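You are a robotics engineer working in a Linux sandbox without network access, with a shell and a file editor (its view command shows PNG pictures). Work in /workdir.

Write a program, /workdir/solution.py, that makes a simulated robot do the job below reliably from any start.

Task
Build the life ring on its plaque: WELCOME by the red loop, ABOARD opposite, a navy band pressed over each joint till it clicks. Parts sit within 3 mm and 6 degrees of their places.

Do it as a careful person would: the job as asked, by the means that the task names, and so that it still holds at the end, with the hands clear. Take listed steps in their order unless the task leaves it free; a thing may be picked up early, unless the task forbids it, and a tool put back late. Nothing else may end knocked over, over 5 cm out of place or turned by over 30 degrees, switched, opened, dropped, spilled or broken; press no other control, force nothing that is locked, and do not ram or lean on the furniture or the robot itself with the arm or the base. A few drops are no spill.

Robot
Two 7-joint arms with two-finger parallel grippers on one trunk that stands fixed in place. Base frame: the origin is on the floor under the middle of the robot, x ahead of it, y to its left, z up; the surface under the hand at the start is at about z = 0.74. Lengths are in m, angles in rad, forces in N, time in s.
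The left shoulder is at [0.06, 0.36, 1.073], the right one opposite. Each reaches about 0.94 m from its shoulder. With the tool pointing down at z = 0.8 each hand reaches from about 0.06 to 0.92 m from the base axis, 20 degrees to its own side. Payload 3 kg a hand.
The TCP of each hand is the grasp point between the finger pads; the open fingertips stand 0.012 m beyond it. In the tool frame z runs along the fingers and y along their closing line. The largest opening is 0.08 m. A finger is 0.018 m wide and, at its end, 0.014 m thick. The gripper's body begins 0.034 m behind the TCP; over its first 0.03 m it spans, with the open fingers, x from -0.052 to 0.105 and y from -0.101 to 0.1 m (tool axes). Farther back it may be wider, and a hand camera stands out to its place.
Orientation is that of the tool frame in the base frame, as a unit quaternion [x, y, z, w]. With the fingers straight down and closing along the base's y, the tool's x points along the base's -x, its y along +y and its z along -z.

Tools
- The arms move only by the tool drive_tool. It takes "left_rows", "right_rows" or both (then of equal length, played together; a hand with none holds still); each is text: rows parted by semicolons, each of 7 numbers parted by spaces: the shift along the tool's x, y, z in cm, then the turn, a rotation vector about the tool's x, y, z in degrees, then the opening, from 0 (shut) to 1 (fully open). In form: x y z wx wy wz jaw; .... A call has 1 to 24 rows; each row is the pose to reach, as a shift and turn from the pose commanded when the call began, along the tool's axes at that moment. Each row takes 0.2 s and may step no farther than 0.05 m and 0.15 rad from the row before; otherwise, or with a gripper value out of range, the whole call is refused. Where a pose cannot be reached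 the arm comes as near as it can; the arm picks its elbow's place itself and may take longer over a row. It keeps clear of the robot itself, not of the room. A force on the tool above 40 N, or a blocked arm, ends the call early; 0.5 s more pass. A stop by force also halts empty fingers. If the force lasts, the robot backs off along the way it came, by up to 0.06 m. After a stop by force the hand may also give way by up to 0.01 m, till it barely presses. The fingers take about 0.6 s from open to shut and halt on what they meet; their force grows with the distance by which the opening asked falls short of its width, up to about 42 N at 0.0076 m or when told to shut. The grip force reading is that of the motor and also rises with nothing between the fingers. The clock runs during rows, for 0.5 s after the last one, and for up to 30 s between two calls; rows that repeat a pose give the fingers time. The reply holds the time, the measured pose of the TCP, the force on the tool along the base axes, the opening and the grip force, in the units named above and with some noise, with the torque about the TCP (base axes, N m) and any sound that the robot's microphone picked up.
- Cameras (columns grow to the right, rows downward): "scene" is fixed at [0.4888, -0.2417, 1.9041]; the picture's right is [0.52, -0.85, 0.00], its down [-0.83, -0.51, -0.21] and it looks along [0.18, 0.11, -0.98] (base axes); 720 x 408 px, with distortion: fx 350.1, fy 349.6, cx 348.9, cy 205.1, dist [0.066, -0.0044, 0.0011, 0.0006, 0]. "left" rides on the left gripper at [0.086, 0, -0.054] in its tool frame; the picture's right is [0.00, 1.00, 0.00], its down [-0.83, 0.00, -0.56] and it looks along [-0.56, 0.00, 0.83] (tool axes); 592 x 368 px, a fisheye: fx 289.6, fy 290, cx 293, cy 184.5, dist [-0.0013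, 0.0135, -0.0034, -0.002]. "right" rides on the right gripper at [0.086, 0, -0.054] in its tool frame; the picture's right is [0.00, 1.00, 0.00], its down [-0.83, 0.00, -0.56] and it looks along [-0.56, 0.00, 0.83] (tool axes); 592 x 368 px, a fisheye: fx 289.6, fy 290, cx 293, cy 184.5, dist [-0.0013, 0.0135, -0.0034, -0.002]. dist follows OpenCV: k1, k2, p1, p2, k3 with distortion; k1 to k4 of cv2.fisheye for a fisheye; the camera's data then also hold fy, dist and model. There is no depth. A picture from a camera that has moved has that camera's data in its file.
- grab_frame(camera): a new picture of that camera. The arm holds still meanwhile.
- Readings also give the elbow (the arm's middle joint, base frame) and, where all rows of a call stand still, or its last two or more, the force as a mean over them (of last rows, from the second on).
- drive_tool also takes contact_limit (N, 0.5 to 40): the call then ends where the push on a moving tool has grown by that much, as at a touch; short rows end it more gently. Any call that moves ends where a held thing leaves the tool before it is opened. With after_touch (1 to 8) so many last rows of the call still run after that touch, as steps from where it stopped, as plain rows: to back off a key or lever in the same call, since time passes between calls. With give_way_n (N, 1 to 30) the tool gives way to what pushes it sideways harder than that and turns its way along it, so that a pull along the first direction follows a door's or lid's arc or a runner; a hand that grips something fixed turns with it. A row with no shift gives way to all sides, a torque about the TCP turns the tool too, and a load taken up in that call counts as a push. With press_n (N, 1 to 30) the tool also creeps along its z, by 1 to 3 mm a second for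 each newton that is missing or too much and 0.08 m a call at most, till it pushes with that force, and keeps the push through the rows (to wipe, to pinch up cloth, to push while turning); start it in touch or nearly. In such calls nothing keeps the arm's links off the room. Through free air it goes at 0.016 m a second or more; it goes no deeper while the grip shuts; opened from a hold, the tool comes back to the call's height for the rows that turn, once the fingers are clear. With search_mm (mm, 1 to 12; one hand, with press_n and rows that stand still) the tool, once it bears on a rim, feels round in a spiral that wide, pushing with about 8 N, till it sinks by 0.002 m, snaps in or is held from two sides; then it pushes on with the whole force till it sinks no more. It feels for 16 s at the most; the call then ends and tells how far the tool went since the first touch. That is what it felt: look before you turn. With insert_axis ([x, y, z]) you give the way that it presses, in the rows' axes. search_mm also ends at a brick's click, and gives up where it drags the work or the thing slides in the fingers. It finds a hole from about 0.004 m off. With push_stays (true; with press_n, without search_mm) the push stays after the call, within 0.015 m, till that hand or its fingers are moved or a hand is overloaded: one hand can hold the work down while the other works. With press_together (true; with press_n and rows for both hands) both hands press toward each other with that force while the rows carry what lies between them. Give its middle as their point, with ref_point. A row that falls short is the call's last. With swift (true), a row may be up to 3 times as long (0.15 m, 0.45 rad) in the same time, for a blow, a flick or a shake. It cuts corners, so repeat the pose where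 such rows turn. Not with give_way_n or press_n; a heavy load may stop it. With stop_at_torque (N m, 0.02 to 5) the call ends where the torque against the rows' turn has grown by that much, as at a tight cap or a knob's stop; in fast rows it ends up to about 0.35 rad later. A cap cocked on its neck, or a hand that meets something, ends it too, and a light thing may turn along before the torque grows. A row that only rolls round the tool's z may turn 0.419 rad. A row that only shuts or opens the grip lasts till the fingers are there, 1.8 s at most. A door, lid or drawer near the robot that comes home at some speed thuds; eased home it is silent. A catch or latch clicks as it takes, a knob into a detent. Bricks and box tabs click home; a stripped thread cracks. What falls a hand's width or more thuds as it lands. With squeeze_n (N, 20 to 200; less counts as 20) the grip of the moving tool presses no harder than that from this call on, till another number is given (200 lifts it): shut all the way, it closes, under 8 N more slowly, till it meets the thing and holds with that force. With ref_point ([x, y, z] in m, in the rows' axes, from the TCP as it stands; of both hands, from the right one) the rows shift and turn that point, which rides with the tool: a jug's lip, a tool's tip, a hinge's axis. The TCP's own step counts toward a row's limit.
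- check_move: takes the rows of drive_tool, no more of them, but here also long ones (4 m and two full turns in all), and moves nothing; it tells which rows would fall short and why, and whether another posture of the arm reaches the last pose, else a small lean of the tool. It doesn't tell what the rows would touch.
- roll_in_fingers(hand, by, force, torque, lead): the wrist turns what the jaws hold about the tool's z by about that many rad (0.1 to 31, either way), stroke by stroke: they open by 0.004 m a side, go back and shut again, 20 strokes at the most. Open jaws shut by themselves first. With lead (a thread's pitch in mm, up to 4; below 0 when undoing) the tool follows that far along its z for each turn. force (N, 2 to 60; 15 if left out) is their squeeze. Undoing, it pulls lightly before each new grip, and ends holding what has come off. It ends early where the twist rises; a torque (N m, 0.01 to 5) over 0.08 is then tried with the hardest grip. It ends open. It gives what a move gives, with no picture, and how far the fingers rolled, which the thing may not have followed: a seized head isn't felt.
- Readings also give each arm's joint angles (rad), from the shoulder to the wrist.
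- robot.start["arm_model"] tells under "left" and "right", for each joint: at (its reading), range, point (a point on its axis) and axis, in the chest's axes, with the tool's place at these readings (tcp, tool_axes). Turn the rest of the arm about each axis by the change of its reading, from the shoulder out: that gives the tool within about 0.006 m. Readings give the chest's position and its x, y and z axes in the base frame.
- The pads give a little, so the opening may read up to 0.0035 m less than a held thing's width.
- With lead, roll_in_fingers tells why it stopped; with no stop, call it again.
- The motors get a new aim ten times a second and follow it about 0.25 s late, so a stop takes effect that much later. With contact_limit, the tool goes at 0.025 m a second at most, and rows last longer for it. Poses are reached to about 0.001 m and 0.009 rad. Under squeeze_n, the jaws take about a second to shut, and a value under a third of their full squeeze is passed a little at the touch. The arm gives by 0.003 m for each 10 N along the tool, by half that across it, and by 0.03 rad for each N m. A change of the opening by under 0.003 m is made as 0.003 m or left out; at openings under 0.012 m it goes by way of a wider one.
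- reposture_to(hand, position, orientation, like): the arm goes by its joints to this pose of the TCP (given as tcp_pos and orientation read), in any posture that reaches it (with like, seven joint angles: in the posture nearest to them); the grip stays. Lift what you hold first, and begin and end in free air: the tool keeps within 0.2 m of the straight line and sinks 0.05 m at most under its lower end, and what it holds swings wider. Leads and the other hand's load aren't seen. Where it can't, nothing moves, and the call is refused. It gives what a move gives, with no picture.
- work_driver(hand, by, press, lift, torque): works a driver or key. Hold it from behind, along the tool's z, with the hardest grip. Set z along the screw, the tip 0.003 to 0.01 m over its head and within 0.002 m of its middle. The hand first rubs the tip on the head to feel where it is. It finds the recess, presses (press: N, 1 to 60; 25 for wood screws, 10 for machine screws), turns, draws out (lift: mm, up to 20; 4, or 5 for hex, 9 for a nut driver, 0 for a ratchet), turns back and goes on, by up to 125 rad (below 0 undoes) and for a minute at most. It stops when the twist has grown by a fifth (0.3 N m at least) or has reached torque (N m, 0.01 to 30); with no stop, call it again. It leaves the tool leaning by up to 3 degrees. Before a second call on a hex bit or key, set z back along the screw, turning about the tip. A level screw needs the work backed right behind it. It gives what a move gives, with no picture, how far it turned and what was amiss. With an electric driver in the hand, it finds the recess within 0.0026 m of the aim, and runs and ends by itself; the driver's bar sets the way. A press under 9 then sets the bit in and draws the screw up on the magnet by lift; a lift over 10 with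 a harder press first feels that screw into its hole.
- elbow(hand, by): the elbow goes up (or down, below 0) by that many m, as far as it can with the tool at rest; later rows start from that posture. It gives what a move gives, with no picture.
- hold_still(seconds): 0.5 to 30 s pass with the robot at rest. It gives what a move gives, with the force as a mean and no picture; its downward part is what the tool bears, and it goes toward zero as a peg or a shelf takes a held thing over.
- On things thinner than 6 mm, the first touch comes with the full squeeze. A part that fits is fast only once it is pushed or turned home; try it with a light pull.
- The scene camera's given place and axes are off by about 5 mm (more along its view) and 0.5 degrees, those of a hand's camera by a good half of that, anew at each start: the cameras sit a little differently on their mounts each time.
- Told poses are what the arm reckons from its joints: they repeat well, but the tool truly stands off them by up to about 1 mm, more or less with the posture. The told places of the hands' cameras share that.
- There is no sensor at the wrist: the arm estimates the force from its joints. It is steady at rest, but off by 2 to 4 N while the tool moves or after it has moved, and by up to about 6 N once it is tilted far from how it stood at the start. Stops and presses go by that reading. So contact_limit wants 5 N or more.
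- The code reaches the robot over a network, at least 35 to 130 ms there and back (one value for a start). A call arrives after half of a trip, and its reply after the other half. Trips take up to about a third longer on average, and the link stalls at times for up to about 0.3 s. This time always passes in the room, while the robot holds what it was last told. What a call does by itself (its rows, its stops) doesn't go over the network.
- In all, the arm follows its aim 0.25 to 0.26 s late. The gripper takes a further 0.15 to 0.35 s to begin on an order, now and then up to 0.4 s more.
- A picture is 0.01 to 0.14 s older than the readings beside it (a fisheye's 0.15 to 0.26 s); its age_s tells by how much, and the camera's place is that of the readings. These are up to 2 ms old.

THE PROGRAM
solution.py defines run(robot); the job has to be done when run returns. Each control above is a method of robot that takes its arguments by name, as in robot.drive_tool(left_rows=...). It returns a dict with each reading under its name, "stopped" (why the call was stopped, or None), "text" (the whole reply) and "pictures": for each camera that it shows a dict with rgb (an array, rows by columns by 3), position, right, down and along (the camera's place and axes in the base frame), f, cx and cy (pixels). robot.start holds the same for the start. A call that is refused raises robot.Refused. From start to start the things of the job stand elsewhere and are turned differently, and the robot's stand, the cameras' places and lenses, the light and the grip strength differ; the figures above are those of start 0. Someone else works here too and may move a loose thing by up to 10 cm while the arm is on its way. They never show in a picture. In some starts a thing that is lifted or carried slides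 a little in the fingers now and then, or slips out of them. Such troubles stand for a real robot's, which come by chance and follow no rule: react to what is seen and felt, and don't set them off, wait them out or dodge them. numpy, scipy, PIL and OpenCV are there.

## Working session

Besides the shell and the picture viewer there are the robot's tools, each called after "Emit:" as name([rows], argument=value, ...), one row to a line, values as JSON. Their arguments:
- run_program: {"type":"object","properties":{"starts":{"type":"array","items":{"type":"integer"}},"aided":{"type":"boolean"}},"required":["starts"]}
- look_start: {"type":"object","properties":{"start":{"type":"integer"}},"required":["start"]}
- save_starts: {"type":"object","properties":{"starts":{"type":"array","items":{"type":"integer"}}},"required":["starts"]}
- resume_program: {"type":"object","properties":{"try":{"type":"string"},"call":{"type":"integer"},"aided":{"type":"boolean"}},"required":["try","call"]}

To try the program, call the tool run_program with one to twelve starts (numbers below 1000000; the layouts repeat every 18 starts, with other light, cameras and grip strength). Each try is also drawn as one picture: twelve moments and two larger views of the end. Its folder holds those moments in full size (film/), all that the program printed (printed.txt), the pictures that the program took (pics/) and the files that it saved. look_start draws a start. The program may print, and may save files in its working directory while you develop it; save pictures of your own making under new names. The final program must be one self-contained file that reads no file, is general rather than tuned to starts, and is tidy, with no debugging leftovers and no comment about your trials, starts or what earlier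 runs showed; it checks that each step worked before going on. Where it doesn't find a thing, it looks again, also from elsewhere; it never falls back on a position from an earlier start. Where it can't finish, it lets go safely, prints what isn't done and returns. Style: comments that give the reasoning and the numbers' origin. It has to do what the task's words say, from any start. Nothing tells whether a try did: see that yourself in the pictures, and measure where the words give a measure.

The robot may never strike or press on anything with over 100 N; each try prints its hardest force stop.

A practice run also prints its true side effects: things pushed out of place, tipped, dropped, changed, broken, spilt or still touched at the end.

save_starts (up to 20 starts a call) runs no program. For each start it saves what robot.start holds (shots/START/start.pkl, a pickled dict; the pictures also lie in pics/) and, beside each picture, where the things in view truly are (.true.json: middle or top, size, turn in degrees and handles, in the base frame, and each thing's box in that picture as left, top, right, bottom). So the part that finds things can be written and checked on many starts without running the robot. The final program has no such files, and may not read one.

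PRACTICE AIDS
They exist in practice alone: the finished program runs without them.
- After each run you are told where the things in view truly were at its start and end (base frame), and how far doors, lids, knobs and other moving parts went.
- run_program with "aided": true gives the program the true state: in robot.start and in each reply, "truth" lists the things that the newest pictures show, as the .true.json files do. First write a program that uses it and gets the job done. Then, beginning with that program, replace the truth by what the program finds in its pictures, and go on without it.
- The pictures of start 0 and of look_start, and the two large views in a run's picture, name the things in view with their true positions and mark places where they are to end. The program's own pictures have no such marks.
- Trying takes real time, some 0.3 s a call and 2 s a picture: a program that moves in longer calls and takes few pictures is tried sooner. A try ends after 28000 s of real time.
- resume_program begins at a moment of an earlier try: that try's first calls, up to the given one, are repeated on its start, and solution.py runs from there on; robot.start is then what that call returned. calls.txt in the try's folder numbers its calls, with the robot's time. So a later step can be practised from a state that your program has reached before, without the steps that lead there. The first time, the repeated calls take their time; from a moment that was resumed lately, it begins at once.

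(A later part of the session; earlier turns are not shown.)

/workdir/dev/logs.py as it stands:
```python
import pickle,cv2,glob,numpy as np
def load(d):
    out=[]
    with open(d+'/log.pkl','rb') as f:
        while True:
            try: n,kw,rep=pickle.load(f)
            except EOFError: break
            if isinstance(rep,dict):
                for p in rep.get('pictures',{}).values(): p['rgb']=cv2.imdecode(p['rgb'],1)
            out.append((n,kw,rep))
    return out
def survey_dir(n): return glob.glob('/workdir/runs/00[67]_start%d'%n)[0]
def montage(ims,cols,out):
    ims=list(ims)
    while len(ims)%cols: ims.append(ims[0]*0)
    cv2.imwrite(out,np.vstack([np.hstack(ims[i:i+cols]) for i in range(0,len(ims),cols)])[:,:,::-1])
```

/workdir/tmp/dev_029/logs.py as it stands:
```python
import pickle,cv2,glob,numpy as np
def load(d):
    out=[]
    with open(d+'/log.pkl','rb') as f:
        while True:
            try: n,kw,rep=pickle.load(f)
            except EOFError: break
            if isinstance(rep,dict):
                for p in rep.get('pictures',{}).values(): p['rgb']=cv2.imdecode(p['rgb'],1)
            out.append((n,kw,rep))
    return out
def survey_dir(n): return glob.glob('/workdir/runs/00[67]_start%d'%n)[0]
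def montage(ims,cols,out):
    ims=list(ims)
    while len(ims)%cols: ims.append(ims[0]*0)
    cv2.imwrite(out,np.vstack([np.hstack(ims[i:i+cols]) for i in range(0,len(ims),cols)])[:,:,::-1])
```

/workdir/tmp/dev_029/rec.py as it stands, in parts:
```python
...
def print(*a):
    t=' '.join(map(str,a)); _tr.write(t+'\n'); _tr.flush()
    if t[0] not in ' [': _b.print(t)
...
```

```bash
cd /workdir && cat dev/p6_plan.py
```

```text
# --------------------------------------------------------------------------------------
# Planning
# --------------------------------------------------------------------------------------

Slot = collections.namedtuple("Slot", "name shape degrees")
Grasp = collections.namedtuple("Grasp", "cost pose shut opening true")

# The order is the leaflet's; the angles count from the red loop.
BAND_SLOTS = [Slot("band", BAND, degrees) for degrees in (45, 135, 225, 315)]
SLOTS = [Slot("WELCOME quarter", QUARTER, 0), Slot("ABOARD quarter", QUARTER, 180),
         Slot("plain quarter", QUARTER, 90), Slot("plain quarter", QUARTER, 270), *BAND_SLOTS]

PINCH_DEPTH = 9 * MM        # the pads pinch 3 mm short of their ends, 12 mm past the TCP
PINCH_HEIGHT = 10 * MM      # the parts' sides are upright for their lowest 11 mm only
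HOVER = 0.07                # from this far back the camera has the part in mid picture
NUDGE = 0.03                # a push this long makes room for an open finger
APART = 0.13                # this far back from their meeting, the hands can swing past each other
CARRY = 0.045               # a part's foot over the plaque's face: 13 mm over a seated band
LIFT = shift(z=CARRY)
PARKED = np.array([0.42, 0.33, 1.03])      # of the left hand: back and high, by its shoulder
MARGIN = 2.5 * MM           # what the hand keeps from things; they are measured to 1 mm


def make_grasp(base, width, cost=0.0, pitch=0, roll=0, twist=0, offset=0):
    """pose: the open hand in the thing's frame; shut: the same once the jaws have centred and
    squared the thing; true: good for fitting. Angles are in degrees, the offset is in mm.
    The cost grows as the hand departs from upright and square; a pitch over 0 raises the camera,
    so it costs less. The jaws open 8 mm a side wider than the thing looks from that angle."""
    cost += max(pitch / 15, -pitch / 9) + abs(roll) / 4 + abs(twist) / 7 + abs(offset) / 5
    askew = turn(z=twist * DEG) @ turn(y=pitch * DEG) @ turn(x=roll * DEG)
    opening = width + (16 + 0.5 * abs(roll) + 0.7 * abs(twist) + 2 * abs(offset)) * MM
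    return Grasp(cost, base @ askew @ shift(0, offset * MM, -PINCH_DEPTH),
                 base @ turn(y=pitch * DEG) @ shift(z=-PINCH_DEPTH),
                 min(opening, FULL_OPENING), cost < 2)


def crosswise(height):
    return [tool_at((0, 0, height), yaw * DEG) for yaw in (-90, 90)]


def quarter_grasps():
    """Far away the hand has to lean outward: a place near the end and a twist let it do so
    by pitch, which keeps both fingers low. An offset lets a jaw draw the part off the wall.
    From below, only the ends are taken, to leave room for the other hand."""
    asides = (0, 0), (0, -13), (0, 13), (-14, 0), (14, 0), (-28, 0), (28, 0)
    for angle, (twist, offset), higher in itertools.product(
            (0, -8, 8, -18, 18, -28, 28, -37, 37), asides, (0, 1.5, 4)):
        bow = 0.006 * twist ** 2 * MM      # twisted jaws meet the arc's inner side first
        bases = crosswise(PINCH_HEIGHT + higher * MM)
        if abs(angle) > 25:
            bases += [turn(x=np.pi) @ base for base in crosswise((higher - 8) * MM)]
        for base, pitch, roll in itertools.product(
                on_arc(angle) @ shift(-bow) @ bases, range(-24, 49, 12), range(-18, 19, 9)):
            if abs(roll) <= 9 * higher:      # else the lower finger is in the ground
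                yield make_grasp(base, QUARTER.width, 0.5 * higher + abs(angle) / 10,
                                 pitch, roll, twist, offset)


def band_grasps():
    """Across its legs, or from edge to edge of its crown or of one leg; and that from any
    side, since it may have tipped over."""
    for higher, aside, pitch, roll in itertools.product(
            (0, 1.5, 4), (0, -5, 5, -9, 9), range(-170, 181, 10), (0, -9, 9)):
        for base in shift(y=aside * MM) @ crosswise(PINCH_HEIGHT + higher * MM):
            yield make_grasp(base, BAND.width, 0.3 * higher + abs(aside) / 4, pitch, roll)
    spots = [(shift(z=24 * MM), 2)] + [(shift(x * MM, 0, PINCH_HEIGHT) @ turn(x=tip), cost)
                                       for x in (-24, 24) for tip, cost in ((0, 6), (np.pi, 20))]
    for (spot, cost), yaw, pitch, twist in itertools.product(
            spots, (0, np.pi), range(-20, 51, 10), (0, -20, 20)):
        yield make_grasp(spot @ tool_at((0, 0, 0), yaw), 26 * MM, cost, pitch, 0, twist)


@functools.cache
def grasps_of(shape):
    """Ways to take a part, best first."""
    grasps = quarter_grasps() if shape is QUARTER else band_grasps()
    return sorted(grasps, key=lambda grasp: grasp.cost)


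def hand_corners(opening):
    return np.concatenate([corners(box) for box in hand_boxes(opening)])


def ways_down(shape, hand):
    """How a part can be set on level ground with the hand in this pose to it: pairs of its
    pose when let go and at rest. Both fingers are kept equally low, so a part that is askew in
    them settles when let go. A band rights itself from up to 34 degrees; 15 are used."""
    ways, body = [], hand_corners(FULL_OPENING)[16:]
    for tip in (0, -90, 90, 180) if shape is BAND else (0, 180):
        at_rest = turn(x=tip * DEG)
        closing = (at_rest @ hand)[:3, 1]
        level = unit(closing * (1, 1, 0))
        for slant in (0, -8, 8, -15, 15):
            let_go = turn(*level * slant * DEG) @ turn(*swing(closing, level)) @ at_rest
            poses = [shift(z=-apply(pose, shape.cloud)[:, 2].min()) @ pose
                     for pose in (let_go, at_rest)]
            if apply(poses[0] @ hand, body)[:, 2].min() > 6 * MM:
                ways.append(poses)
                break
    return ways


def uprightness(pose):
    """1 for a part that stands, 0 for one on its side, -1 for one on its back."""
    return round(pose[2, 2])


def best_rest(shape, grasp):
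    """The greatest uprightness in which a part taken so can be set down."""
    return max((uprightness(at_rest) for _, at_rest in ways_down(shape, grasp.shut)), default=-2)


class Room:
    """What is known to stand where, and which moves keep clear of it."""

    def __init__(self, arms):
        self.arms = arms
        self.table = 0.74       # as stated; measured once the plaque has been found
        self.wall, self.leaflet, self.near_corner = shift(y=9), shift(x=9), None      # not yet seen
        self.boards, self.plaque, self.loose, self.filled = [], None, [], []
        self.tried = []         # where a hand has reached for something since a part was fitted

    @property
    def open_slots(self):
        return [slot for slot in SLOTS if slot not in self.filled]

    @property
    def seated(self):
        return [Thing(slot.name, slot.shape, self.seats(slot)[0]) for slot in self.filled]

    def slots_for(self, name):
        return [slot for slot in self.open_slots if slot.name == name]

    def seats(self, slot, plaque=None):
        """Where a part has to end; a band fits either way round."""
        seat = (self.plaque.pose if plaque is None else plaque) @ along_ring(slot.degrees)
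        return [seat, seat @ turn(z=np.pi)] if slot.shape is BAND else [seat]

    def seat_under(self, part, slots):
        """The slot and seat number into which a part has fallen, or None. A band may lie
        up to half its length along the ring."""
        leeway = 0.005, 0.012, 0.004, 0.2, 0.2, 0.25
        for slot in slots:
            for number, seat in enumerate(self.seats(slot)):
                if np.all(abs(offset_of(inv(seat) @ part.pose)) < leeway):
                    return slot, number
        return None

    def parts(self, but=None):
        return [part for part in self.loose + self.seated if part is not but]

    def on_table(self, points, margin):
        """Whether points lie that far within the table's edges and not behind the leaflet."""
        points = np.insert(points[..., :2], 2, self.table, axis=-1)
        back, aside, _ = np.moveaxis(apply(inv(self.leaflet), points), -1, 0)
        return (np.all(points[..., :2] > self.near_corner + margin, axis=-1)
                & (apply(inv(self.wall), points)[..., 1] < -margin)
                & ((back < -0.012) | (abs(aside) > LEAFLET_WIDTH / 2 + 0.012)))

    def cloud(self, but=None, plaque=True):
        """Points on all that stands on the table. The leaflet and the boards are found
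        to about 0.01 m only, and are made that much larger."""
        half = LEAFLET_WIDTH / 2 + 0.01
        sheet = np.mgrid[0:1, -half:half:56j, 0:LEAFLET_HEIGHT:38j].reshape(3, -1).T
        x, y = BOARD_DEPTH / 2 + 0.005, BOARD_WIDTH / 2 + 0.005
        board = np.mgrid[-x:x:30j, -y:y:38j, 0:1].reshape(3, -1).T + UP * BOARD_THICKNESS
        things = [part for part in self.loose if part is not but]
        if plaque and self.plaque:
            things += [self.plaque, *self.seated]
        return np.concatenate([apply(self.leaflet @ shift(-0.01) @ turn(y=LEAFLET_LEAN), sheet),
                               *(apply(pose, board) for pose in self.boards),
                               *(thing.cloud for thing in things)])

    def clearance(self, tools, opening, cloud, load=None):
        """The least gap between the hand (with its load) and the room, at each of these poses."""
        boxes, points, gaps = hand_boxes(opening), hand_corners(opening), []
        if load:
            points = np.r_[points, load.cloud]
        for tool in tools:
            outline = apply(tool, points)
            low, high = outline.min(axis=0), outline.max(axis=0)
            least = min(low[2] - self.table, -apply(inv(self.wall), outline)[:, 1].max())
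            near = np.all((cloud > low - 0.03) & (cloud < high + 0.03), axis=1)
            if near.any():
                local = apply(inv(tool), cloud[near])
                outside = np.maximum(boxes[..., 0] - local[:, None], local[:, None] - boxes[..., 1])
                least = min(least, norm(np.maximum(outside, 0), axis=2).min())
                if load:
                    least = min(least, cKDTree(load.cloud).query(local)[0].min())
            gaps.append(least)
        return np.array(gaps)

    def links_clear(self, arm, joints, slack=0.0):
        """Whether the links keep off the wall, the other hand where it parks, and the leaflet."""
        _, balls = arm.model.bodies(joints)
        clear = apply(inv(self.wall), balls)[..., 1] < -0.065 + slack
        clear &= norm(balls - PARKED * (1, -arm.model.outward, 1) - 0.1 * UP, axis=2) > 0.16 - slack
        sheet = apply(inv(self.leaflet @ turn(y=LEAFLET_LEAN) @ shift(z=LEAFLET_HEIGHT / 2)), balls)
        outside = np.maximum(abs(sheet) - (0, LEAFLET_WIDTH / 2, LEAFLET_HEIGHT / 2), 0)
        return np.all(clear & (norm(outside, axis=2) > 0.08 - slack), axis=1)

    def postures(self, arm, groups):
        """For each group of poses that are to be driven between: the joints at its first pose,
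        with the elbow leaning so that all of them are in reach (NaN if they are not)."""
        groups = np.array(groups)
        result = np.full((len(groups), 7), np.nan)
        for swivel in (-0.1, -0.35, -0.6, 0.15):
            wanting = np.flatnonzero(np.isnan(result[:, 0]))
            if len(wanting):
                joints, good = arm.model.solve(groups[wanting].reshape(-1, 4, 4), swivel)
                good = (good & self.links_clear(arm, joints)).reshape(len(wanting), -1).all(axis=1)
                joints = joints.reshape(len(wanting), -1, 7)
                good &= np.ptp(joints, axis=1).max(axis=1) < 0.9      # no flip on the way
                result[wanting[good]] = joints[good, 0]
        return result

    def route(self, arm, goal, joints):
        """Stops (pose, joints) between which the arm can swing by its joints to the goal.
        Detours draw both ends toward a free place in front of the shoulder."""
        hub = np.array([0.55, 0.2 * arm.model.outward, self.table + 0.15])
        cloud = self.cloud()

        def drawn_in(pose, share):
            return shift(*np.maximum(hub - pose[:3, 3], (-1, -1, 0)) * share) @ pose

        def free(first, last):
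            count = int(abs(last - first).max() / 0.05) + 4
            way = np.linspace(first, last, count)
            gaps = self.clearance(arm.model.bodies(way)[0], arm.width, cloud, arm.load)
            # 12 mm on the way, for the model's error, or as much as the ends allow.
            needed = min(12 * MM, gaps[0] - 3 * MM, gaps[-1] - 3 * MM)
            return gaps.min() > needed and self.links_clear(arm, way[2:], slack=0.015).all()

        for shares in sorted(itertools.product((0, 0.25, 0.55, 1), repeat=2), key=sum):
            poses = [drawn_in(end, share) for end, share in zip((arm.pose, goal), shares) if share]
            stops = [(pose, self.postures(arm, [[pose]])[0]) for pose in poses] + [(goal, joints)]
            way = [arm.joints] + [posture for _, posture in stops]
            if np.isfinite(way).all() and all(map(free, way, way[1:])):
                return stops
        raise Setback(f"the {arm.side} arm has no free way")

    def workable(self, arm, pose, grasps, cloud, then=LIFT, margin=MARGIN):
        """Yields the grasps, in their order, with which the arm can take a thing in that
        pose and then shift it so, each with the joints for hovering over it."""
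        grasps = [grasp for grasp in grasps if pose[2] @ grasp.pose[:, 2] < -np.cos(55 * DEG)]
        for batch in (grasps[i:i + 100] for i in range(0, len(grasps), 100)):
            tools = pose @ np.array([grasp.pose for grasp in batch])
            way = [tools @ shift(z=-HOVER), tools @ shift(z=-0.02), tools, then @ tools]
            groups = np.stack(way, axis=1)
            for grasp, group, joints in zip(batch, groups, self.postures(arm, groups)):
                gaps = (self.clearance([tool], grasp.opening, cloud)[0] for tool in group[2::-1])
                if np.isfinite(joints[0]) and all(room > margin for room in gaps):
                    yield grasp, joints

    def untried(self, thing, grasps):
        """Those of the grasps that have not come to nothing twice already."""
        tools = thing.pose @ np.reshape([grasp.pose for grasp in grasps], (-1, 4, 4))
        tries = np.zeros(len(grasps))
        for tool in self.tried:
            tries += np.all(abs(tools - tool) < (0.17, 0.17, 0.17, 0.008), axis=(1, 2))
        return list(itertools.compress(grasps, tries < 2))

    def seat_for(self, arm, part, slots, grasp):
        """The slot nearest to the part that the arm can fill with this grasp:
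        (slot, number of its seat), or None. The seat that twists the wrist least is taken."""
        cloud = self.cloud(but=part, plaque=False)
        for slot in sorted(slots, key=lambda slot: gap(self.seats(slot)[0], part.pose)[0]):
            twists = {number: abs(joints[6] - arm.model.limits[6].mean())
                      for number, seat in enumerate(self.seats(slot))
                      for _, joints in self.workable(arm, seat, [grasp], cloud)}
            if twists:
                return slot, min(twists, key=twists.get)
        return None

    def direct_grasp(self, arm, part, slots):
        """The best grasp that serves both for taking the part and for fitting it, or None."""
        grasps = self.untried(part, [grasp for grasp in grasps_of(part.shape) if grasp.true])
        return next((grasp for grasp, _ in self.workable(arm, part.pose, grasps, self.cloud())
                     if self.seat_for(arm, part, slots, grasp)), None)

    def fetching_grasp(self, arm, part, righting=False):
        """The best grasp for taking the part and setting it down upright (from its back, on its
        side); failing that, and unless righting is a must, any grasp. None if there is none."""
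        grasps, makeshift = self.untried(part, grasps_of(part.shape)), None
        wanted = min(uprightness(part.pose) + 1, 1)
        for grasp, _ in self.workable(arm, part.pose, grasps, self.cloud()):
            if part.name == UPTURNED or best_rest(part.shape, grasp) >= wanted:
                return grasp
            makeshift = makeshift or grasp
        return None if righting else makeshift

    def way_out(self, arm, part):
        """A push with shut fingers into more room, for a part that they cannot get around:
        (where they come down, the joints for hovering there, the push), or None."""
        points, cloud = part.cloud, self.cloud(but=part)
        foot = np.r_[points.mean(axis=0)[:2], points[:, 2].min()]
        around = cKDTree(cloud[cloud[:, 2] > foot[2] + 4 * MM, :2])

        def roominess(heading):
            way = points + np.linspace(0.2, 1, 5)[:, None, None] * NUDGE * heading[:3, 0]
            gaps = np.minimum(around.query(way[..., :2])[0], -apply(inv(self.wall), way)[..., 1])
            return np.sqrt(np.clip(gaps, 0, 0.04)).mean() + self.on_table(way, 0).all()

        headings = [frame(foot, (0, 0, yaw * DEG)) for yaw in range(0, 360, 15)]
        for heading in sorted(headings, key=roominess, reverse=True)[:16]:      # not into a corner
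            ahead, aside, above = apply(inv(heading), points).T
            touches = []
            for tips, line in itertools.product((6, 15), (0, -10, 10, -20, 20)):
                off_line = abs(aside - line * MM)
                met = ahead[(off_line < 9 * MM) & (above > (tips + 2) * MM)]
                # The shut fingertips fit in a circle of 17 mm radius; they start 4 mm off.
                start = ahead[off_line < 0.02].min(initial=0) - 0.021
                if len(met) and met.min() - start < 0.03:
                    touches += [inv(part.pose) @ heading
                                @ tool_at((start, line * MM, (tips + 12) * MM), yaw * DEG)
                                @ turn(y=pitch * DEG)
                                for pitch in (0, 15, 30) for yaw in (0, 180, 90, -90)]
            touches = self.untried(part, [Grasp(0, pose, None, 0, False) for pose in touches])
            push = shift(*heading[:3, 0] * (NUDGE + 0.012))
            for touch, joints in self.workable(arm, part.pose, touches, self.cloud(), push):
                tool = part.pose @ touch.pose
                if self.clearance(between(tool, push @ tool, 8), 0, cloud).min() > MARGIN:
                    return touch, joints, push
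        return None

    def resting_place(self, arm, slots):
        """Where to set the held part down so that it can be taken anew for fitting:
        (the hand's pose, joints above that, the part as it will rest)."""
        load, hand, cloud = arm.load, inv(arm.load.pose), self.cloud()
        around, side = cKDTree(cloud[:, :2]), arm.model.outward
        spots = [frame((x, y * side, self.table), (0, 0, yaw * DEG))      # well within reach
                 for x in (0.55, 0.5, 0.46, 0.42) for y in (0.26, 0.33, 0.18, 0.1)
                 for yaw in range(0, 360, 30)]

        def next_grasp(part):
            if uprightness(part.pose) == 1:
                return self.direct_grasp(arm, part, slots)
            return self.fetching_grasp(arm, part, righting=True)

        makeshift = None
        for let_go, at_rest in ways_down(load.shape, hand):
            clouds = [apply(spot @ at_rest, load.shape.cloud) for spot in spots]
            free = [spot for spot, points in zip(spots, clouds) if self.on_table(points, 0.04).all()
                    and around.query(points[:, :2])[0].min() > 0.035]      # room for a finger
            free.sort(key=lambda spot: np.dot((8, 1), gap(spot @ let_go @ hand, arm.pose)))
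            for spot in free:
                tool, part = spot @ let_go @ hand, load.at(spot @ at_rest)
                group = [shift(z=CARRY) @ tool, tool @ shift(z=-HOVER), shift(z=0.01) @ tool]
                joints = self.postures(arm, [group])[0]
                if (np.isfinite(joints[0])
                        and self.clearance(group, FULL_OPENING, cloud).min() > MARGIN):
                    if not slots or next_grasp(part):
                        return tool, joints, part
                    makeshift = makeshift or (tool, joints, part)
        if not makeshift:
            raise Setback(f"there is no place to set the {load.name} down")
        return makeshift

    def meeting(self, giver, taker):
        """How a quarter held from below can change hands, the hands level and facing each
        other in front of the robot: (its pose, the taker's grasp, each arm's joints APART)."""
        hand = inv(giver.load.pose)
        bases = on_arc(-8 * np.sign(hand[1, 3])) @ crosswise(PINCH_HEIGHT)
        options = []
        for x, yaw, spin, base in itertools.product(
                (0.55, 0.47), (0, -20, 20), range(0, 360, 45), bases):
            pose = (frame((x, 0, self.table + 0.2), (0, 0, yaw * DEG))
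                    @ turn(x=giver.model.outward * np.pi / 2) @ turn(z=spin * DEG))
            options.append((pose, make_grasp(base, QUARTER.width)))
        joints, spare = [], np.inf
        for arm, tools in ((giver, [pose @ hand for pose, _ in options]),
                           (taker, [pose @ grasp.pose for pose, grasp in options])):
            joints.append(self.postures(arm, [[tool @ shift(z=-APART), tool] for tool in tools]))
            to_limits = abs(joints[-1][..., None] - arm.model.limits)
            spare = np.minimum(spare, to_limits.min(axis=(1, 2)))
        if np.isnan(spare).all():
            raise Setback("the hands cannot meet")
        best = np.nanargmax(spare)
        return *options[best], joints[0][best], joints[1][best]

    def plaque_can_slide(self, goal):
        """Whether the plaque can slide to that pose without coming within 6 mm of anything."""
        around = cKDTree(self.cloud(plaque=False)[:, :2])
        rim = PLAQUE.cloud[norm(PLAQUE.cloud[:, :2], axis=1) > 0.12]
        way = [apply(pose, rim)[:, :2] for pose in between(self.plaque.pose, goal, 8)]
        gaps = [around.query(points)[0].min() for points in way]
        return min(gaps) >= min(6 * MM, gaps[0] - MM) and self.on_table(way[-1], 0).all()

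    def handy_plaque_pose(self):
        """The nearest pose of the plaque in which either hand can fill each open slot from
        straight above, with its elbow well bent (it feels forces poorly when stretched)."""
        steps = sorted(0.02 * np.mgrid[-13:6, -7:8].reshape(2, -1).T, key=norm)[1:]
        goals = filter(self.plaque_can_slide, (shift(*step) @ self.plaque.pose for step in steps))
        cloud, most, best = self.cloud(plaque=False), -1, None
        for goal in itertools.chain([self.plaque.pose], goals):
            reach = EASY_REACH + (0.01 if best is None else 0)      # no slide for a trifle
            served = 0
            for arm, slot in itertools.product(self.arms, self.open_slots):
                seat = self.seats(slot, goal)[0]
                if norm((seat[:3, 3] - arm.model.shoulder)[:2]) < reach:
                    grasps = grasps_of(slot.shape)[:2]
                    tools = [seat @ grasp.pose for grasp in grasps]
                    served += self.clearance(tools, grasps[0].opening, cloud).max() > 2 * MARGIN
            if served > most:
                most, best = served, goal
            if served == 2 * len(self.open_slots):
                break
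        return best

    def plaque_hold(self, goal):
        """An arm and a grasp for sliding the plaque: on the loop's block, across two free pegs
        or on a seated quarter. None if there is no such hold within reach. At the block the
        fingers stand just outside the rim and 7 mm over the table."""
        covered = [slot.degrees for slot in self.filled if slot.shape is QUARTER]
        holds = [(tool_at((0.139, 0, -4 * MM), np.pi), 34 * MM)]      # the camera faces the anchor
        holds += [(along_ring(degrees) @ base, QUARTER.width)
                  for degrees in covered if degrees for base in crosswise(PINCH_HEIGHT + 2 * MM)]
        for degrees, spread in zip(range(0, 360, 90), np.array(PEG_SPREAD) * DEG):
            width = 2 * (RING_RADIUS * np.sin(spread) + PEG_RADIUS)
            if degrees not in covered and width < FULL_OPENING - 3 * MARGIN:
                middle = (RING_RADIUS * np.cos(spread), 0, 7.5 * MM)
                holds += [(turn(z=degrees * DEG) @ tool_at(middle, yaw), width)
                          for yaw in (0, np.pi)]
        grasps = [make_grasp(*hold, pitch=pitch) for pitch in (0, 10) for hold in holds]
        return self.best_hold(grasps, goal)

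    def best_hold(self, grasps, goal):
        """Of these grasps in the plaque's frame, the one best for taking it to that pose, and
        its arm; or None. A hold beside the line of the push would twist in the jaws."""
        start, grasps, options = self.plaque.pose, self.untried(self.plaque, grasps), []
        heading = unit((inv(start) @ goal)[:3, 3].round(6))
        for arm in self.arms:
            for grasp, _ in self.workable(arm, start, grasps, self.cloud(), goal @ inv(start)):
                way = [pose @ grasp.pose for pose in between(start, goal, 5)]
                if self.clearance(way, grasp.opening, self.cloud(plaque=False)).min() > MARGIN:
                    reach = max(norm(tool[:3, 3] - arm.model.shoulder) for tool in way)
                    lever = abs(np.cross(heading, grasp.pose[:3, 3])[2])
                    options.append((grasp.cost + 10 * reach + 20 * lever, arm, grasp))
        return min(options, key=lambda option: option[0])[1:] if options else None
```

```bash
cd /workdir && ls runs/030_start72 runs/030_start72/pics | head -20; ls runs/030_start72/pics | wc -l; wc -l runs/030_start72/calls.txt; head -5 runs/030_start72/calls.txt | cut -c1-220; cat dev/rec.py; cat tmp/calls.py; cat tmp/u4.py; cat tmp/acc.py
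```

```text
runs/030_start72:
calls.txt
film
film.png
pics
printed.txt
solution.py

runs/030_start72/pics:
000_left.json
000_left.png
000_right.json
000_right.png
000_scene.json
000_scene.png
005_right.json
005_right.png
008_right.json
008_right.png
012_right.json
430
749 runs/030_start72/calls.txt
1 1.8 s reposture_to
2 4.1 s reposture_to
3 5.1 s hold_still
4 5.2 s grab_frame
5 8.0 s reposture_to


# ---- dev recorder ----
import pickle as _pickle, builtins as _b
_tr=open('trace.txt','w')
def print(*a):
    t=' '.join(map(str,a)); _tr.write(t+'\n'); _tr.flush()
    if t[0] not in ' [': _b.print(t)
class _Rec:
    def __init__(s, robot):
        s._r=robot; s.start=robot.start; s.Refused=robot.Refused; s._f=open('log.pkl','wb'); s._put('start',{},robot.start); s.truth=robot.start.get('truth'); s.clock=0; s.n=0
    def _put(s,name,kw,rep):
        if isinstance(rep,dict):
            rep=dict(rep); rep['pictures']={c:{**p,'rgb':cv2.imencode('.png',p['rgb'])[1]} for c,p in rep.get('pictures',{}).items()}
        _pickle.dump((name,kw,rep),s._f); s._f.flush()
    def __getattr__(s,name):
        def f(**kw):
            s.n+=1
            try: rep=getattr(s._r,name)(**kw)
            except s.Refused as e: s._put(name,kw,str(e)); print('  [refused]',name,e); raise
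            s._put(name,kw,rep); s.clock=rep.get('clock',s.clock)
            if rep.get('pictures'): s.truth=rep.get('truth')
            ex={k:str(v)[:90] for k,v in rep.items() if k not in s.start and not any(w in k for w in ('allow','mean','so far','stopped','taken'))}
            if ex or rep['stopped']: print('  [%d %.0fs %s]'%(s.n,s.clock,name),(rep['stopped'] or '').replace('the force on the tool changed by as much as was asked','TOUCH').split('; the commanded')[0][:140],ex or '')
            return rep
        return f
_run=run
def run(robot):
    _run(_Rec(robot))
def _trace():
    import time
    P=lambda T:'%s %s'%(np.round(T[:3,3]*1000,1).tolist(),np.round(np.r_[np.arcsin(T[2,:2]),yaw_of(T)]/DEG,1).tolist())
    global refit
    rf=refit
    def refit(things,views,others,doubts):
        thing,doubt=things[0],doubts[0]
        t,s=rf(things,views,others,doubts); d=offset_of(inv(thing.pose)@t.pose)*np.repeat([1000,1/DEG],3)
        print('    refit %s%s %.2f d=%s'%(thing.name[:7],'(held)' if doubt is HELD else '',s,np.round(d,1).tolist()), P(t.pose) if doubt is LOOSE else ''); return t,s
    global fit
    ft=fit
    def fit(thing,views,others=(),doubt=LOOSE,*a,**k):
        t,s=ft(thing,views,others,doubt,*a,**k)
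        if doubt is SEATED: g=gap(t.pose,thing.pose); print('    seat %s n%d %.2f %.1fmm %.1fdeg'%(thing.name[:7],len(views),s,g[0]/MM,g[1]/DEG))
        return t,s
    def wrapm(name,after=None):
        f=getattr(Job,name)
        def g(self,*a,**k):
            r=self.arms[0].robot
            if not after: print('[%d %.0fs] %s'%(r.n,r.clock,name),*[getattr(x,'side',None) or getattr(x,'name',None) or ((P(x) if name=='slide_plaque' else '') if isinstance(x,np.ndarray) else 'cost %.1f'%x.cost if isinstance(x,Grasp) else '') for x in a],*[x.degrees for x in a if isinstance(x,Slot)])
            out=f(self,*a,**k)
            if after: print('[%d %.0fs] %s ->'%(r.n,r.clock,name),after(self,out,*a))
            return out
        setattr(Job,name,g)
    bd=Job.build
    def build(self):
        try: return bd(self)
        except Setback: raise
        except Exception:
            import traceback; print('CRASH',traceback.format_exc()[-700:]); raise
    Job.build=build
    for n in ('take_hold','set_down','slide_plaque','fit_part','fit_in_place','turn_over','nudge','true_up'): wrapm(n)
    wrapm('calibrate',lambda s,o,a:'%s n%d mount %s plaque %s'%(a.side,len(o),np.round(offset_of(a.mount)*1000,1).tolist(),P(s.room.plaque.pose)))
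    wrapm('survey',lambda s,o:'; '.join(t.name[:2]+P(t.pose) for t in s.room.loose))
_trace()
exec(open('/workdir/dev/env.py').read())
L=load(glob.glob('/workdir/runs/'+sys.argv[1])[0])
for i in range(int(sys.argv[2]),min(len(L),int(sys.argv[3])+1)):
    n,k,r=L[i]
    if isinstance(r,str): print(i,n,r)
    elif n=='grab_frame': print(i,'pic',k['camera'])
    elif n!='hold_still':
        sd='left' if 'left_rows' in k or k.get('hand')=='left' else 'right'
        print(i,n[:5],sd[0],r[sd+'_tcp_pos'],r[sd+'_width'],r[sd+'_grasp_force'],r.get(sd+'_mean force',r[sd+'_contact_force']),[x for x in k if x in('press_n','search_mm','contact_limit')],(r['stopped'] or '')[:70],r.get('heard',''))
exec(open('/workdir/dev/env.py').read())
arms,V=run_views(sys.argv[1]); ns=list(map(int,sys.argv[2:]))
W=[v for v in V if v.n in ns] if ns[0]>0 else V[ns[0]:]
print([v.n for v in W])
for v in W: print(v.n,[(t['name'][:7],t['centre'],t['yaw'],t['tilt']) for t in v.truth or [] if norm(np.array(t['centre'])-v.tool[:3,3])<0.13])
montage([v.rgb[::-1,::-1] for v in W],2,'tmp/a.png')
exec(open('/workdir/dev/env.py').read())
def measure(W,filled):
    P,s=find_plaque(W,0.74,filled); room=Room([]); room.plaque=P; room.filled=list(filled)
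    for _ in range(2): room.plaque,s=fit(room.plaque,W,room.seated,FLAT,(4,3,2))
    job=Job.__new__(Job); job.room=room; out=[]
    for slot in filled:
        p,sc=job.sight_seat(slot,W); o=offset_of(inv(room.seats(slot)[0])@p.pose)*np.repeat([1000,1/DEG],3); out.append(o)
    return np.array(out),room.plaque
if __name__=='__main__':
  for d in sorted(glob.glob('/workdir/runs/'+sys.argv[1])):
    if 'Not done' in open(d+'/printed.txt').read(): continue
    arms,V=run_views(d.split('/')[-1]); o,P=measure(V[-3:],SLOTS)
    print(d[-2:],'%4.0f'%(yaw_of(P.pose)/DEG),' | '.join('%4.1f %4.1f %4.1f'%(x[0],x[1],x[5]) for x in o))
```

```bash
cd /workdir && cat runs/030_start72/pics/012_right.json | head -c 900; echo; python3 - <<'E'
import json,glob,re
fs=sorted(glob.glob('runs/030_start72/pics/*.json'))
for f in fs:
    d=json.load(open(f))
    n=f.split('/')[-1][:-5]
    if 'scene' in n: continue
    print(n[:5],[round(x,2) for x in d['position']],end=' | ')
E
cat dev/env.py; cat dev/resume.py
```

```text
{"position": [0.6207, -0.3726, 1.0537], "right": [-0.3898, 0.9209, -0.0027], "down": [0.7598, 0.3232, 0.5641], "along": [0.5204, 0.2179, -0.8257], "f": 289.6, "cx": 293.0, "cy": 184.5, "fy": 290.0, "dist": [-0.0013, 0.0135, -0.0034, -0.002], "model": "fisheye", "age_s": 0.182}
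000_l [0.47, 0.17, 1.05] | 000_r [0.48, -0.28, 1.12] | 005_r [0.52, -0.13, 1.05] | 008_r [0.65, -0.17, 1.05] | 012_r [0.62, -0.37, 1.05] | 015_r [0.33, -0.33, 1.08] | 019_l [0.52, 0.12, 1.06] | 022_l [0.65, 0.17, 1.05] | 026_l [0.62, 0.37, 1.06] | 029_l [0.33, 0.33, 1.08] | 033_l [0.67, -0.1, 0.91] | 036_l [0.6, 0.04, 0.99] | 040_l [0.76, 0.09, 0.89] | 043_l [0.82, -0.05, 0.91] | 048_r [0.67, 0.03, 0.92] | 052_r [0.62, -0.09, 0.99] | 056_r [0.75, -0.15, 0.89] | 059_r [0.82, -0.02, 0.92] | 065_r [0.5, -0.03, 0.88] | 067_r [0.5, -0.03, 0.85] | 075_r [0.44, -0.02, 0.88] | 080_r [0.45, -0.02, 0.88] | 082_r [0.45, -0.02, 0.85] | 089_r [0.42, -0.01, 0.88] | 094_r [0.65, -0.02, 0.89] | 096_r [0.65, -0.02, 0.86] | 104_r [0.63, 0.0, 0.89] | 110_l [0.83, 0.51, 0.89] | 112_l [0.83, 0.51, 0.86] | 117_l [0.83, 0.51, 0.87] | 120_l [0.55, 0.09, 0.87] | 123_l [0.55, 0.09, 0.85] | 131_l [0.55, 0.09, 0.9] | 136_l [0.78, 0.41, 0.89] | 138_l [0.78, 0.41, 0.86] | 143_l [0.78, 0.41, 0.88] | 146_l [0.72, 0.07, 0.87] | 150_l [0.72, 0.07, 0.85] | 158_l [0.72, 0.07, 0.9] | 163_r [0.62, -0.56, 0.89] | 166_r [0.63, -0.56, 0.86] | 170_r [0.63, -0.56, 0.87] | 173_r [0.71, -0.1, 0.87] | 177_r [0.71, -0.1, 0.85] | 184_r [0.71, -0.1, 0.9] | 189_r [0.93, -0.38, 0.91] | 191_r [0.94, -0.38, 0.87] | 195_r [0.95, -0.38, 0.89] | 200_r [0.57, 0.09, 0.89] | 212_r [0.47, -0.1, 1.05] | 215_r [0.63, -0.16, 1.05] | 218_r [0.58, -0.35, 1.05] | 222_r [0.33, -0.33, 1.08] | 225_l [0.47, 0.1, 1.05] | 228_l [0.63, 0.16, 1.06] | 231_l [0.58, 0.35, 1.06] | 234_l [0.33, 0.33, 1.09] | 239_r [0.41, -0.19, 0.88] | 241_r [0.41, -0.19, 0.85] | 245_r [0.41, -0.18, 0.87] | 248_r [0.55, 0.09, 0.87] | 252_r [0.55, 0.09, 0.84] | 259_r [0.55, 0.09, 0.89] | 263_r [0.56, 0.05, 0.96] | 267_r [0.59, -0.08, 0.96] | 270_r [0.71, -0.04, 0.96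] | 275_l [0.57, 0.16, 0.89] | 277_l [0.58, 0.17, 0.86] | 282_l [0.57, 0.17, 0.88] | 285_l [0.64, 0.12, 0.88] | 288_l [0.64, 0.11, 0.85] | 295_l [0.64, 0.12, 0.89] | 301_r [0.6, -0.31, 0.89] | 303_r [0.6, -0.31, 0.86] | 307_r [0.6, -0.31, 0.88] | 310_r [0.62, -0.13, 0.87] | 313_r [0.62, -0.13, 0.84] | 321_r [0.62, -0.13, 0.89] | 326_l [0.9, 0.25, 0.91] | 328_l [0.9, 0.25, 0.88] | 333_l [0.91, 0.26, 0.9] | 336_l [0.62, 0.1, 0.9] | 339_l [0.62, 0.1, 0.87] | 346_l [0.6, 0.08, 0.92] | 352_r [0.89, -0.23, 0.93] | 354_r [0.9, -0.22, 0.9] | 358_r [0.91, -0.2, 0.93] | 367_r [0.48, -0.22, 0.88] | 369_r [0.48, -0.21, 0.85] | 373_r [0.48, -0.21, 0.87] | 376_r [0.62, -0.13, 0.87] | 379_r [0.62, -0.13, 0.84] | 387_r [0.62, -0.13, 0.89] | 391_r [0.56, 0.05, 0.96] | 394_r [0.59, -0.08, 0.96] | 397_r [0.71, -0.04, 0.96] | 402_r [0.41, 0.01, 0.88] | 404_r [0.4, 0.01, 0.85] | 411_r [0.45, -0.14, 1.05] | 414_r [0.55, -0.19, 1.05] | 417_r [0.55, -0.39, 1.05] | 420_r [0.33, -0.33, 1.08] | 423_l [0.45, 0.14, 1.06] | 427_l [0.55, 0.19, 1.06] | 430_l [0.55, 0.39, 1.06] | 433_l [0.33, 0.33, 1.09] | 436_r [0.56, 0.05, 0.96] | 439_r [0.59, -0.08, 0.96] | 442_r [0.71, -0.04, 0.96] | 447_r [0.41, 0.01, 0.88] | 449_r [0.4, 0.01, 0.85] | 455_r [0.52, -0.08, 1.05] | 458_r [0.69, -0.15, 1.05] | 461_r [0.61, -0.33, 1.05] | 464_r [0.33, -0.33, 1.08] | 467_l [0.52, 0.08, 1.06] | 470_l [0.69, 0.15, 1.05] | 474_l [0.61, 0.33, 1.06] | 477_l [0.34, 0.33, 1.09] | 480_r [0.56, 0.05, 0.96] | 483_r [0.59, -0.08, 0.96] | 486_r [0.71, -0.04, 0.96] | 490_r [0.43, 0.01, 0.9] | 493_r [0.42, 0.01, 0.86] | 499_r [0.48, -0.12, 1.05] | 502_r [0.61, -0.17, 1.05] | 505_r [0.58, -0.37, 1.05] | 508_r [0.33, -0.33, 1.08] | 511_l [0.48, 0.12, 1.05] | 514_l [0.61, 0.17, 1.05] | 517_l [0.58, 0.37, 1.06] | 520_l [0.34, 0.33, 1.09]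 | 524_r [0.56, 0.05, 0.96] | 527_r [0.59, -0.08, 0.96] | 530_r [0.71, -0.04, 0.96] | 534_r [0.43, 0.01, 0.9] | 536_r [0.42, 0.01, 0.86] | 542_r [0.43, -0.1, 1.05] | 545_r [0.59, -0.16, 1.05] | 548_r [0.54, -0.35, 1.05] | 552_r [0.33, -0.33, 1.08] | 555_l [0.43, 0.1, 1.06] | 558_l [0.59, 0.16, 1.06] | 561_l [0.54, 0.35, 1.05] | 564_l [0.33, 0.33, 1.08] | 567_r [0.56, 0.05, 0.96] | 570_r [0.59, -0.08, 0.96] | 573_r [0.71, -0.04, 0.96] | 577_r [0.71, -0.1, 0.9] | 579_r [0.71, -0.1, 0.86] | 586_r [0.76, -0.11, 0.9] | 590_r [0.45, 0.0, 0.88] | 592_r [0.45, 0.0, 0.85] | 598_r [0.53, -0.14, 1.05] | 601_r [0.63, -0.19, 1.05] | 604_r [0.63, -0.39, 1.05] | 607_r [0.33, -0.33, 1.08] | 610_l [0.53, 0.14, 1.05] | 613_l [0.63, 0.19, 1.06] | 617_l [0.63, 0.39, 1.05] | 620_l [0.33, 0.33, 1.08] | 623_r [0.61, 0.04, 0.96] | 626_r [0.63, -0.09, 0.96] | 629_r [0.75, -0.05, 0.96] | 633_r [0.45, 0.0, 0.88] | 635_r [0.45, 0.0, 0.85] | 641_r [0.48, -0.08, 1.05] | 644_r [0.65, -0.15, 1.05] | 648_r [0.57, -0.33, 1.05] | 651_r [0.33, -0.33, 1.08] | 654_l [0.48, 0.08, 1.05] | 657_l [0.65, 0.15, 1.06] | 660_l [0.58, 0.33, 1.05] | 663_l [0.33, 0.33, 1.08] | 666_r [0.61, 0.04, 0.96] | 669_r [0.63, -0.09, 0.96] | 672_r [0.75, -0.05, 0.96] | 676_r [0.47, -0.0, 0.9] | 678_r [0.47, -0.0, 0.86] | 685_r [0.44, -0.13, 1.05] | 688_r [0.57, -0.17, 1.05] | 691_r [0.54, -0.37, 1.05] | 694_r [0.33, -0.33, 1.08] | 697_l [0.44, 0.12, 1.05] | 700_l [0.57, 0.17, 1.05] | 703_l [0.54, 0.37, 1.06] | 706_l [0.33, 0.33, 1.09] | 709_r [0.61, 0.04, 0.96] | 712_r [0.63, -0.09, 0.96] | 715_r [0.75, -0.05, 0.96] | 720_r [0.48, -0.0, 0.9] | 722_r [0.47, 0.0, 0.86] | 728_r [0.51, -0.1, 1.05] | 731_r [0.66, -0.16, 1.05] | 734_r [0.62, -0.35, 1.05] | 737_r [0.33, -0.33, 1.08] | 740_l [0.51, 0.1, 1.05] | 743_l [0.67, 0.16, 1.06] |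 746_l [0.62, 0.35, 1.06] | 749_l [0.33, 0.33, 1.09] | 752_r [0.61, 0.04, 0.96] | 755_r [0.63, -0.09, 0.96] | 759_r [0.75, -0.05, 0.96] | 763_r [0.75, -0.11, 0.9] | 765_r [0.75, -0.11, 0.86] | 771_r [0.81, -0.13, 0.9] | 775_r [0.65, 0.03, 0.96] | 778_r [0.67, -0.1, 0.96] | 781_r [0.79, -0.07, 0.96] | 785_r [0.72, -0.15, 0.9] | 787_r [0.72, -0.15, 0.87] | 797_r [0.65, 0.03, 0.96] | 800_r [0.67, -0.1, 0.96] | 803_r [0.79, -0.07, 0.96] | # offline harness: exec modules, build views from logs
import sys,json,time,glob; sys.path.insert(0,'/workdir/dev')
from logs import *
for _f in sorted(glob.glob('/workdir/dev/p[1-9]_*.py')): exec(compile(open(_f).read(),_f,'exec'))
class NoRobot:
    class Refused(Exception): pass
def views_of(d):
    L=load(d); rd=dict(L[0][2]); arms={s:Arm(NoRobot,s,rd) for s in ('left','right')}; V=[]
    for i,(n,k,r) in enumerate(L):
        if not isinstance(r,dict): continue
        if n=='grab_frame':
            if k['camera'] in arms:
                v=View(arms[k['camera']],r['pictures'][k['camera']]); v.truth=r.get('truth'); v.rgb=r['pictures'][k['camera']]['rgb']; v.n=i; V.append(v)
        else: rd.update(r)
    return arms,V
def truth_things(V):
    out={}
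    for v in V:
        for t in v.truth or []: out[(t['name'],round(t['centre'][0],2),round(t['centre'][1],2))]=t
    return list(out.values())
def draw(view,things,scale=2,col=(0,255,0)):
    im=cv2.resize(view.rgb,None,fx=scale,fy=scale,interpolation=cv2.INTER_CUBIC)
    for t in things:
        m,pl,w,f=match_outline(view,t,view.hidden([o for o in things if o is not t and t.shape is PLAQUE]),2)
        if len(m):
            for p,ff in zip(view.project(apply(t.pose,m)),f): cv2.circle(im,tuple(int(x) for x in np.round((p+.5)*scale-.5)),1,col if ff else (255,0,255),-1)
    return im[::-1,::-1].copy()
def true_pose(t):
    c=np.array(t['centre'])
    if 'quarter' in t['name']: return frame((c[0],c[1],t['foot_top_z'][0]),(0,0,(t['yaw']+90)*DEG))@shift(0.0094)
    if 'band' in t['name']: return frame((c[0],c[1],t['foot_top_z'][0]),(0,0,(t['yaw']+45)*DEG))
    if 'plaque' in t['name']: return frame((c[0],c[1],0.754),(0,0,(t['yaw']+90)*DEG))@shift(-0.0185)
def crop(view,things,place,half=70,scale=3):
    im=draw(view,things,scale)[::-1,::-1]; c=view.project(place[None])[0]*scale
    return cv2.getRectSubPix(np.ascontiguousarray(im),(2*half*scale,2*half*scale),(float(c[0]),float(c[1])))[::-1,::-1].copy()
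def calibrated_views(s):
    arms,V=views_of(survey_dir(s)); p,sc=find_plaque(V,0.74)
    for a in arms.values():
        fit(p.at(frame((*p.place[:2],0.754),(0,0,yaw_of(p.pose)))),[v for v in V if v.arm is a],(),FLAT,calibrate=True); a.calibrated=True
    return arms,V,p
def sub(f,a,b):
    s=open(f).read(); assert a in s,(f,a); open(f,'w').write(s.replace(a,b))
def gdesc(g):
    T=g.pose; return 'c%.1f'%g.cost
import re
def run_views(d):
    d=glob.glob('/workdir/runs/'+d)[0]; arms,V=views_of(d)
    for l in open(d+'/trace.txt'):
        m=re.search(r'calibrate -> (\w+) n\d mount (\[.*?\])',l)
        if m: o=np.array(eval(m[2]))*MM; arms[m[1]].mount=frame(o[:3],o[3:]); arms[m[1]].calibrated=True
    return arms,V
PP=lambda T:'%s %s'%(np.round(T[:3,3]*1000,1).tolist(),np.round(np.r_[np.arcsin(T[2,:2]),yaw_of(T)]/DEG,1).tolist())
def _resume(start, filled, stop_after=None):
    global _run
    old=_run; init=Job.__init__
    def i2(self,robot):
        init(self,robot); self.room.filled=[SLOTS[i] for i in filled]
    Job.__init__=i2
    if stop_after:
        fa=Job.next_part
        def np_(self):
            if len(self.room.filled)>=stop_after: raise KeyboardInterrupt
            fa(self)
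        Job.next_part=np_
    def _run(robot):
        s0=_pickle.load(open('/workdir/runs/%s/log.pkl'%start,'rb'))[2]
        robot.start={**s0,**robot.start}
        try: old(robot)
        except KeyboardInterrupt: print('stopped')
```

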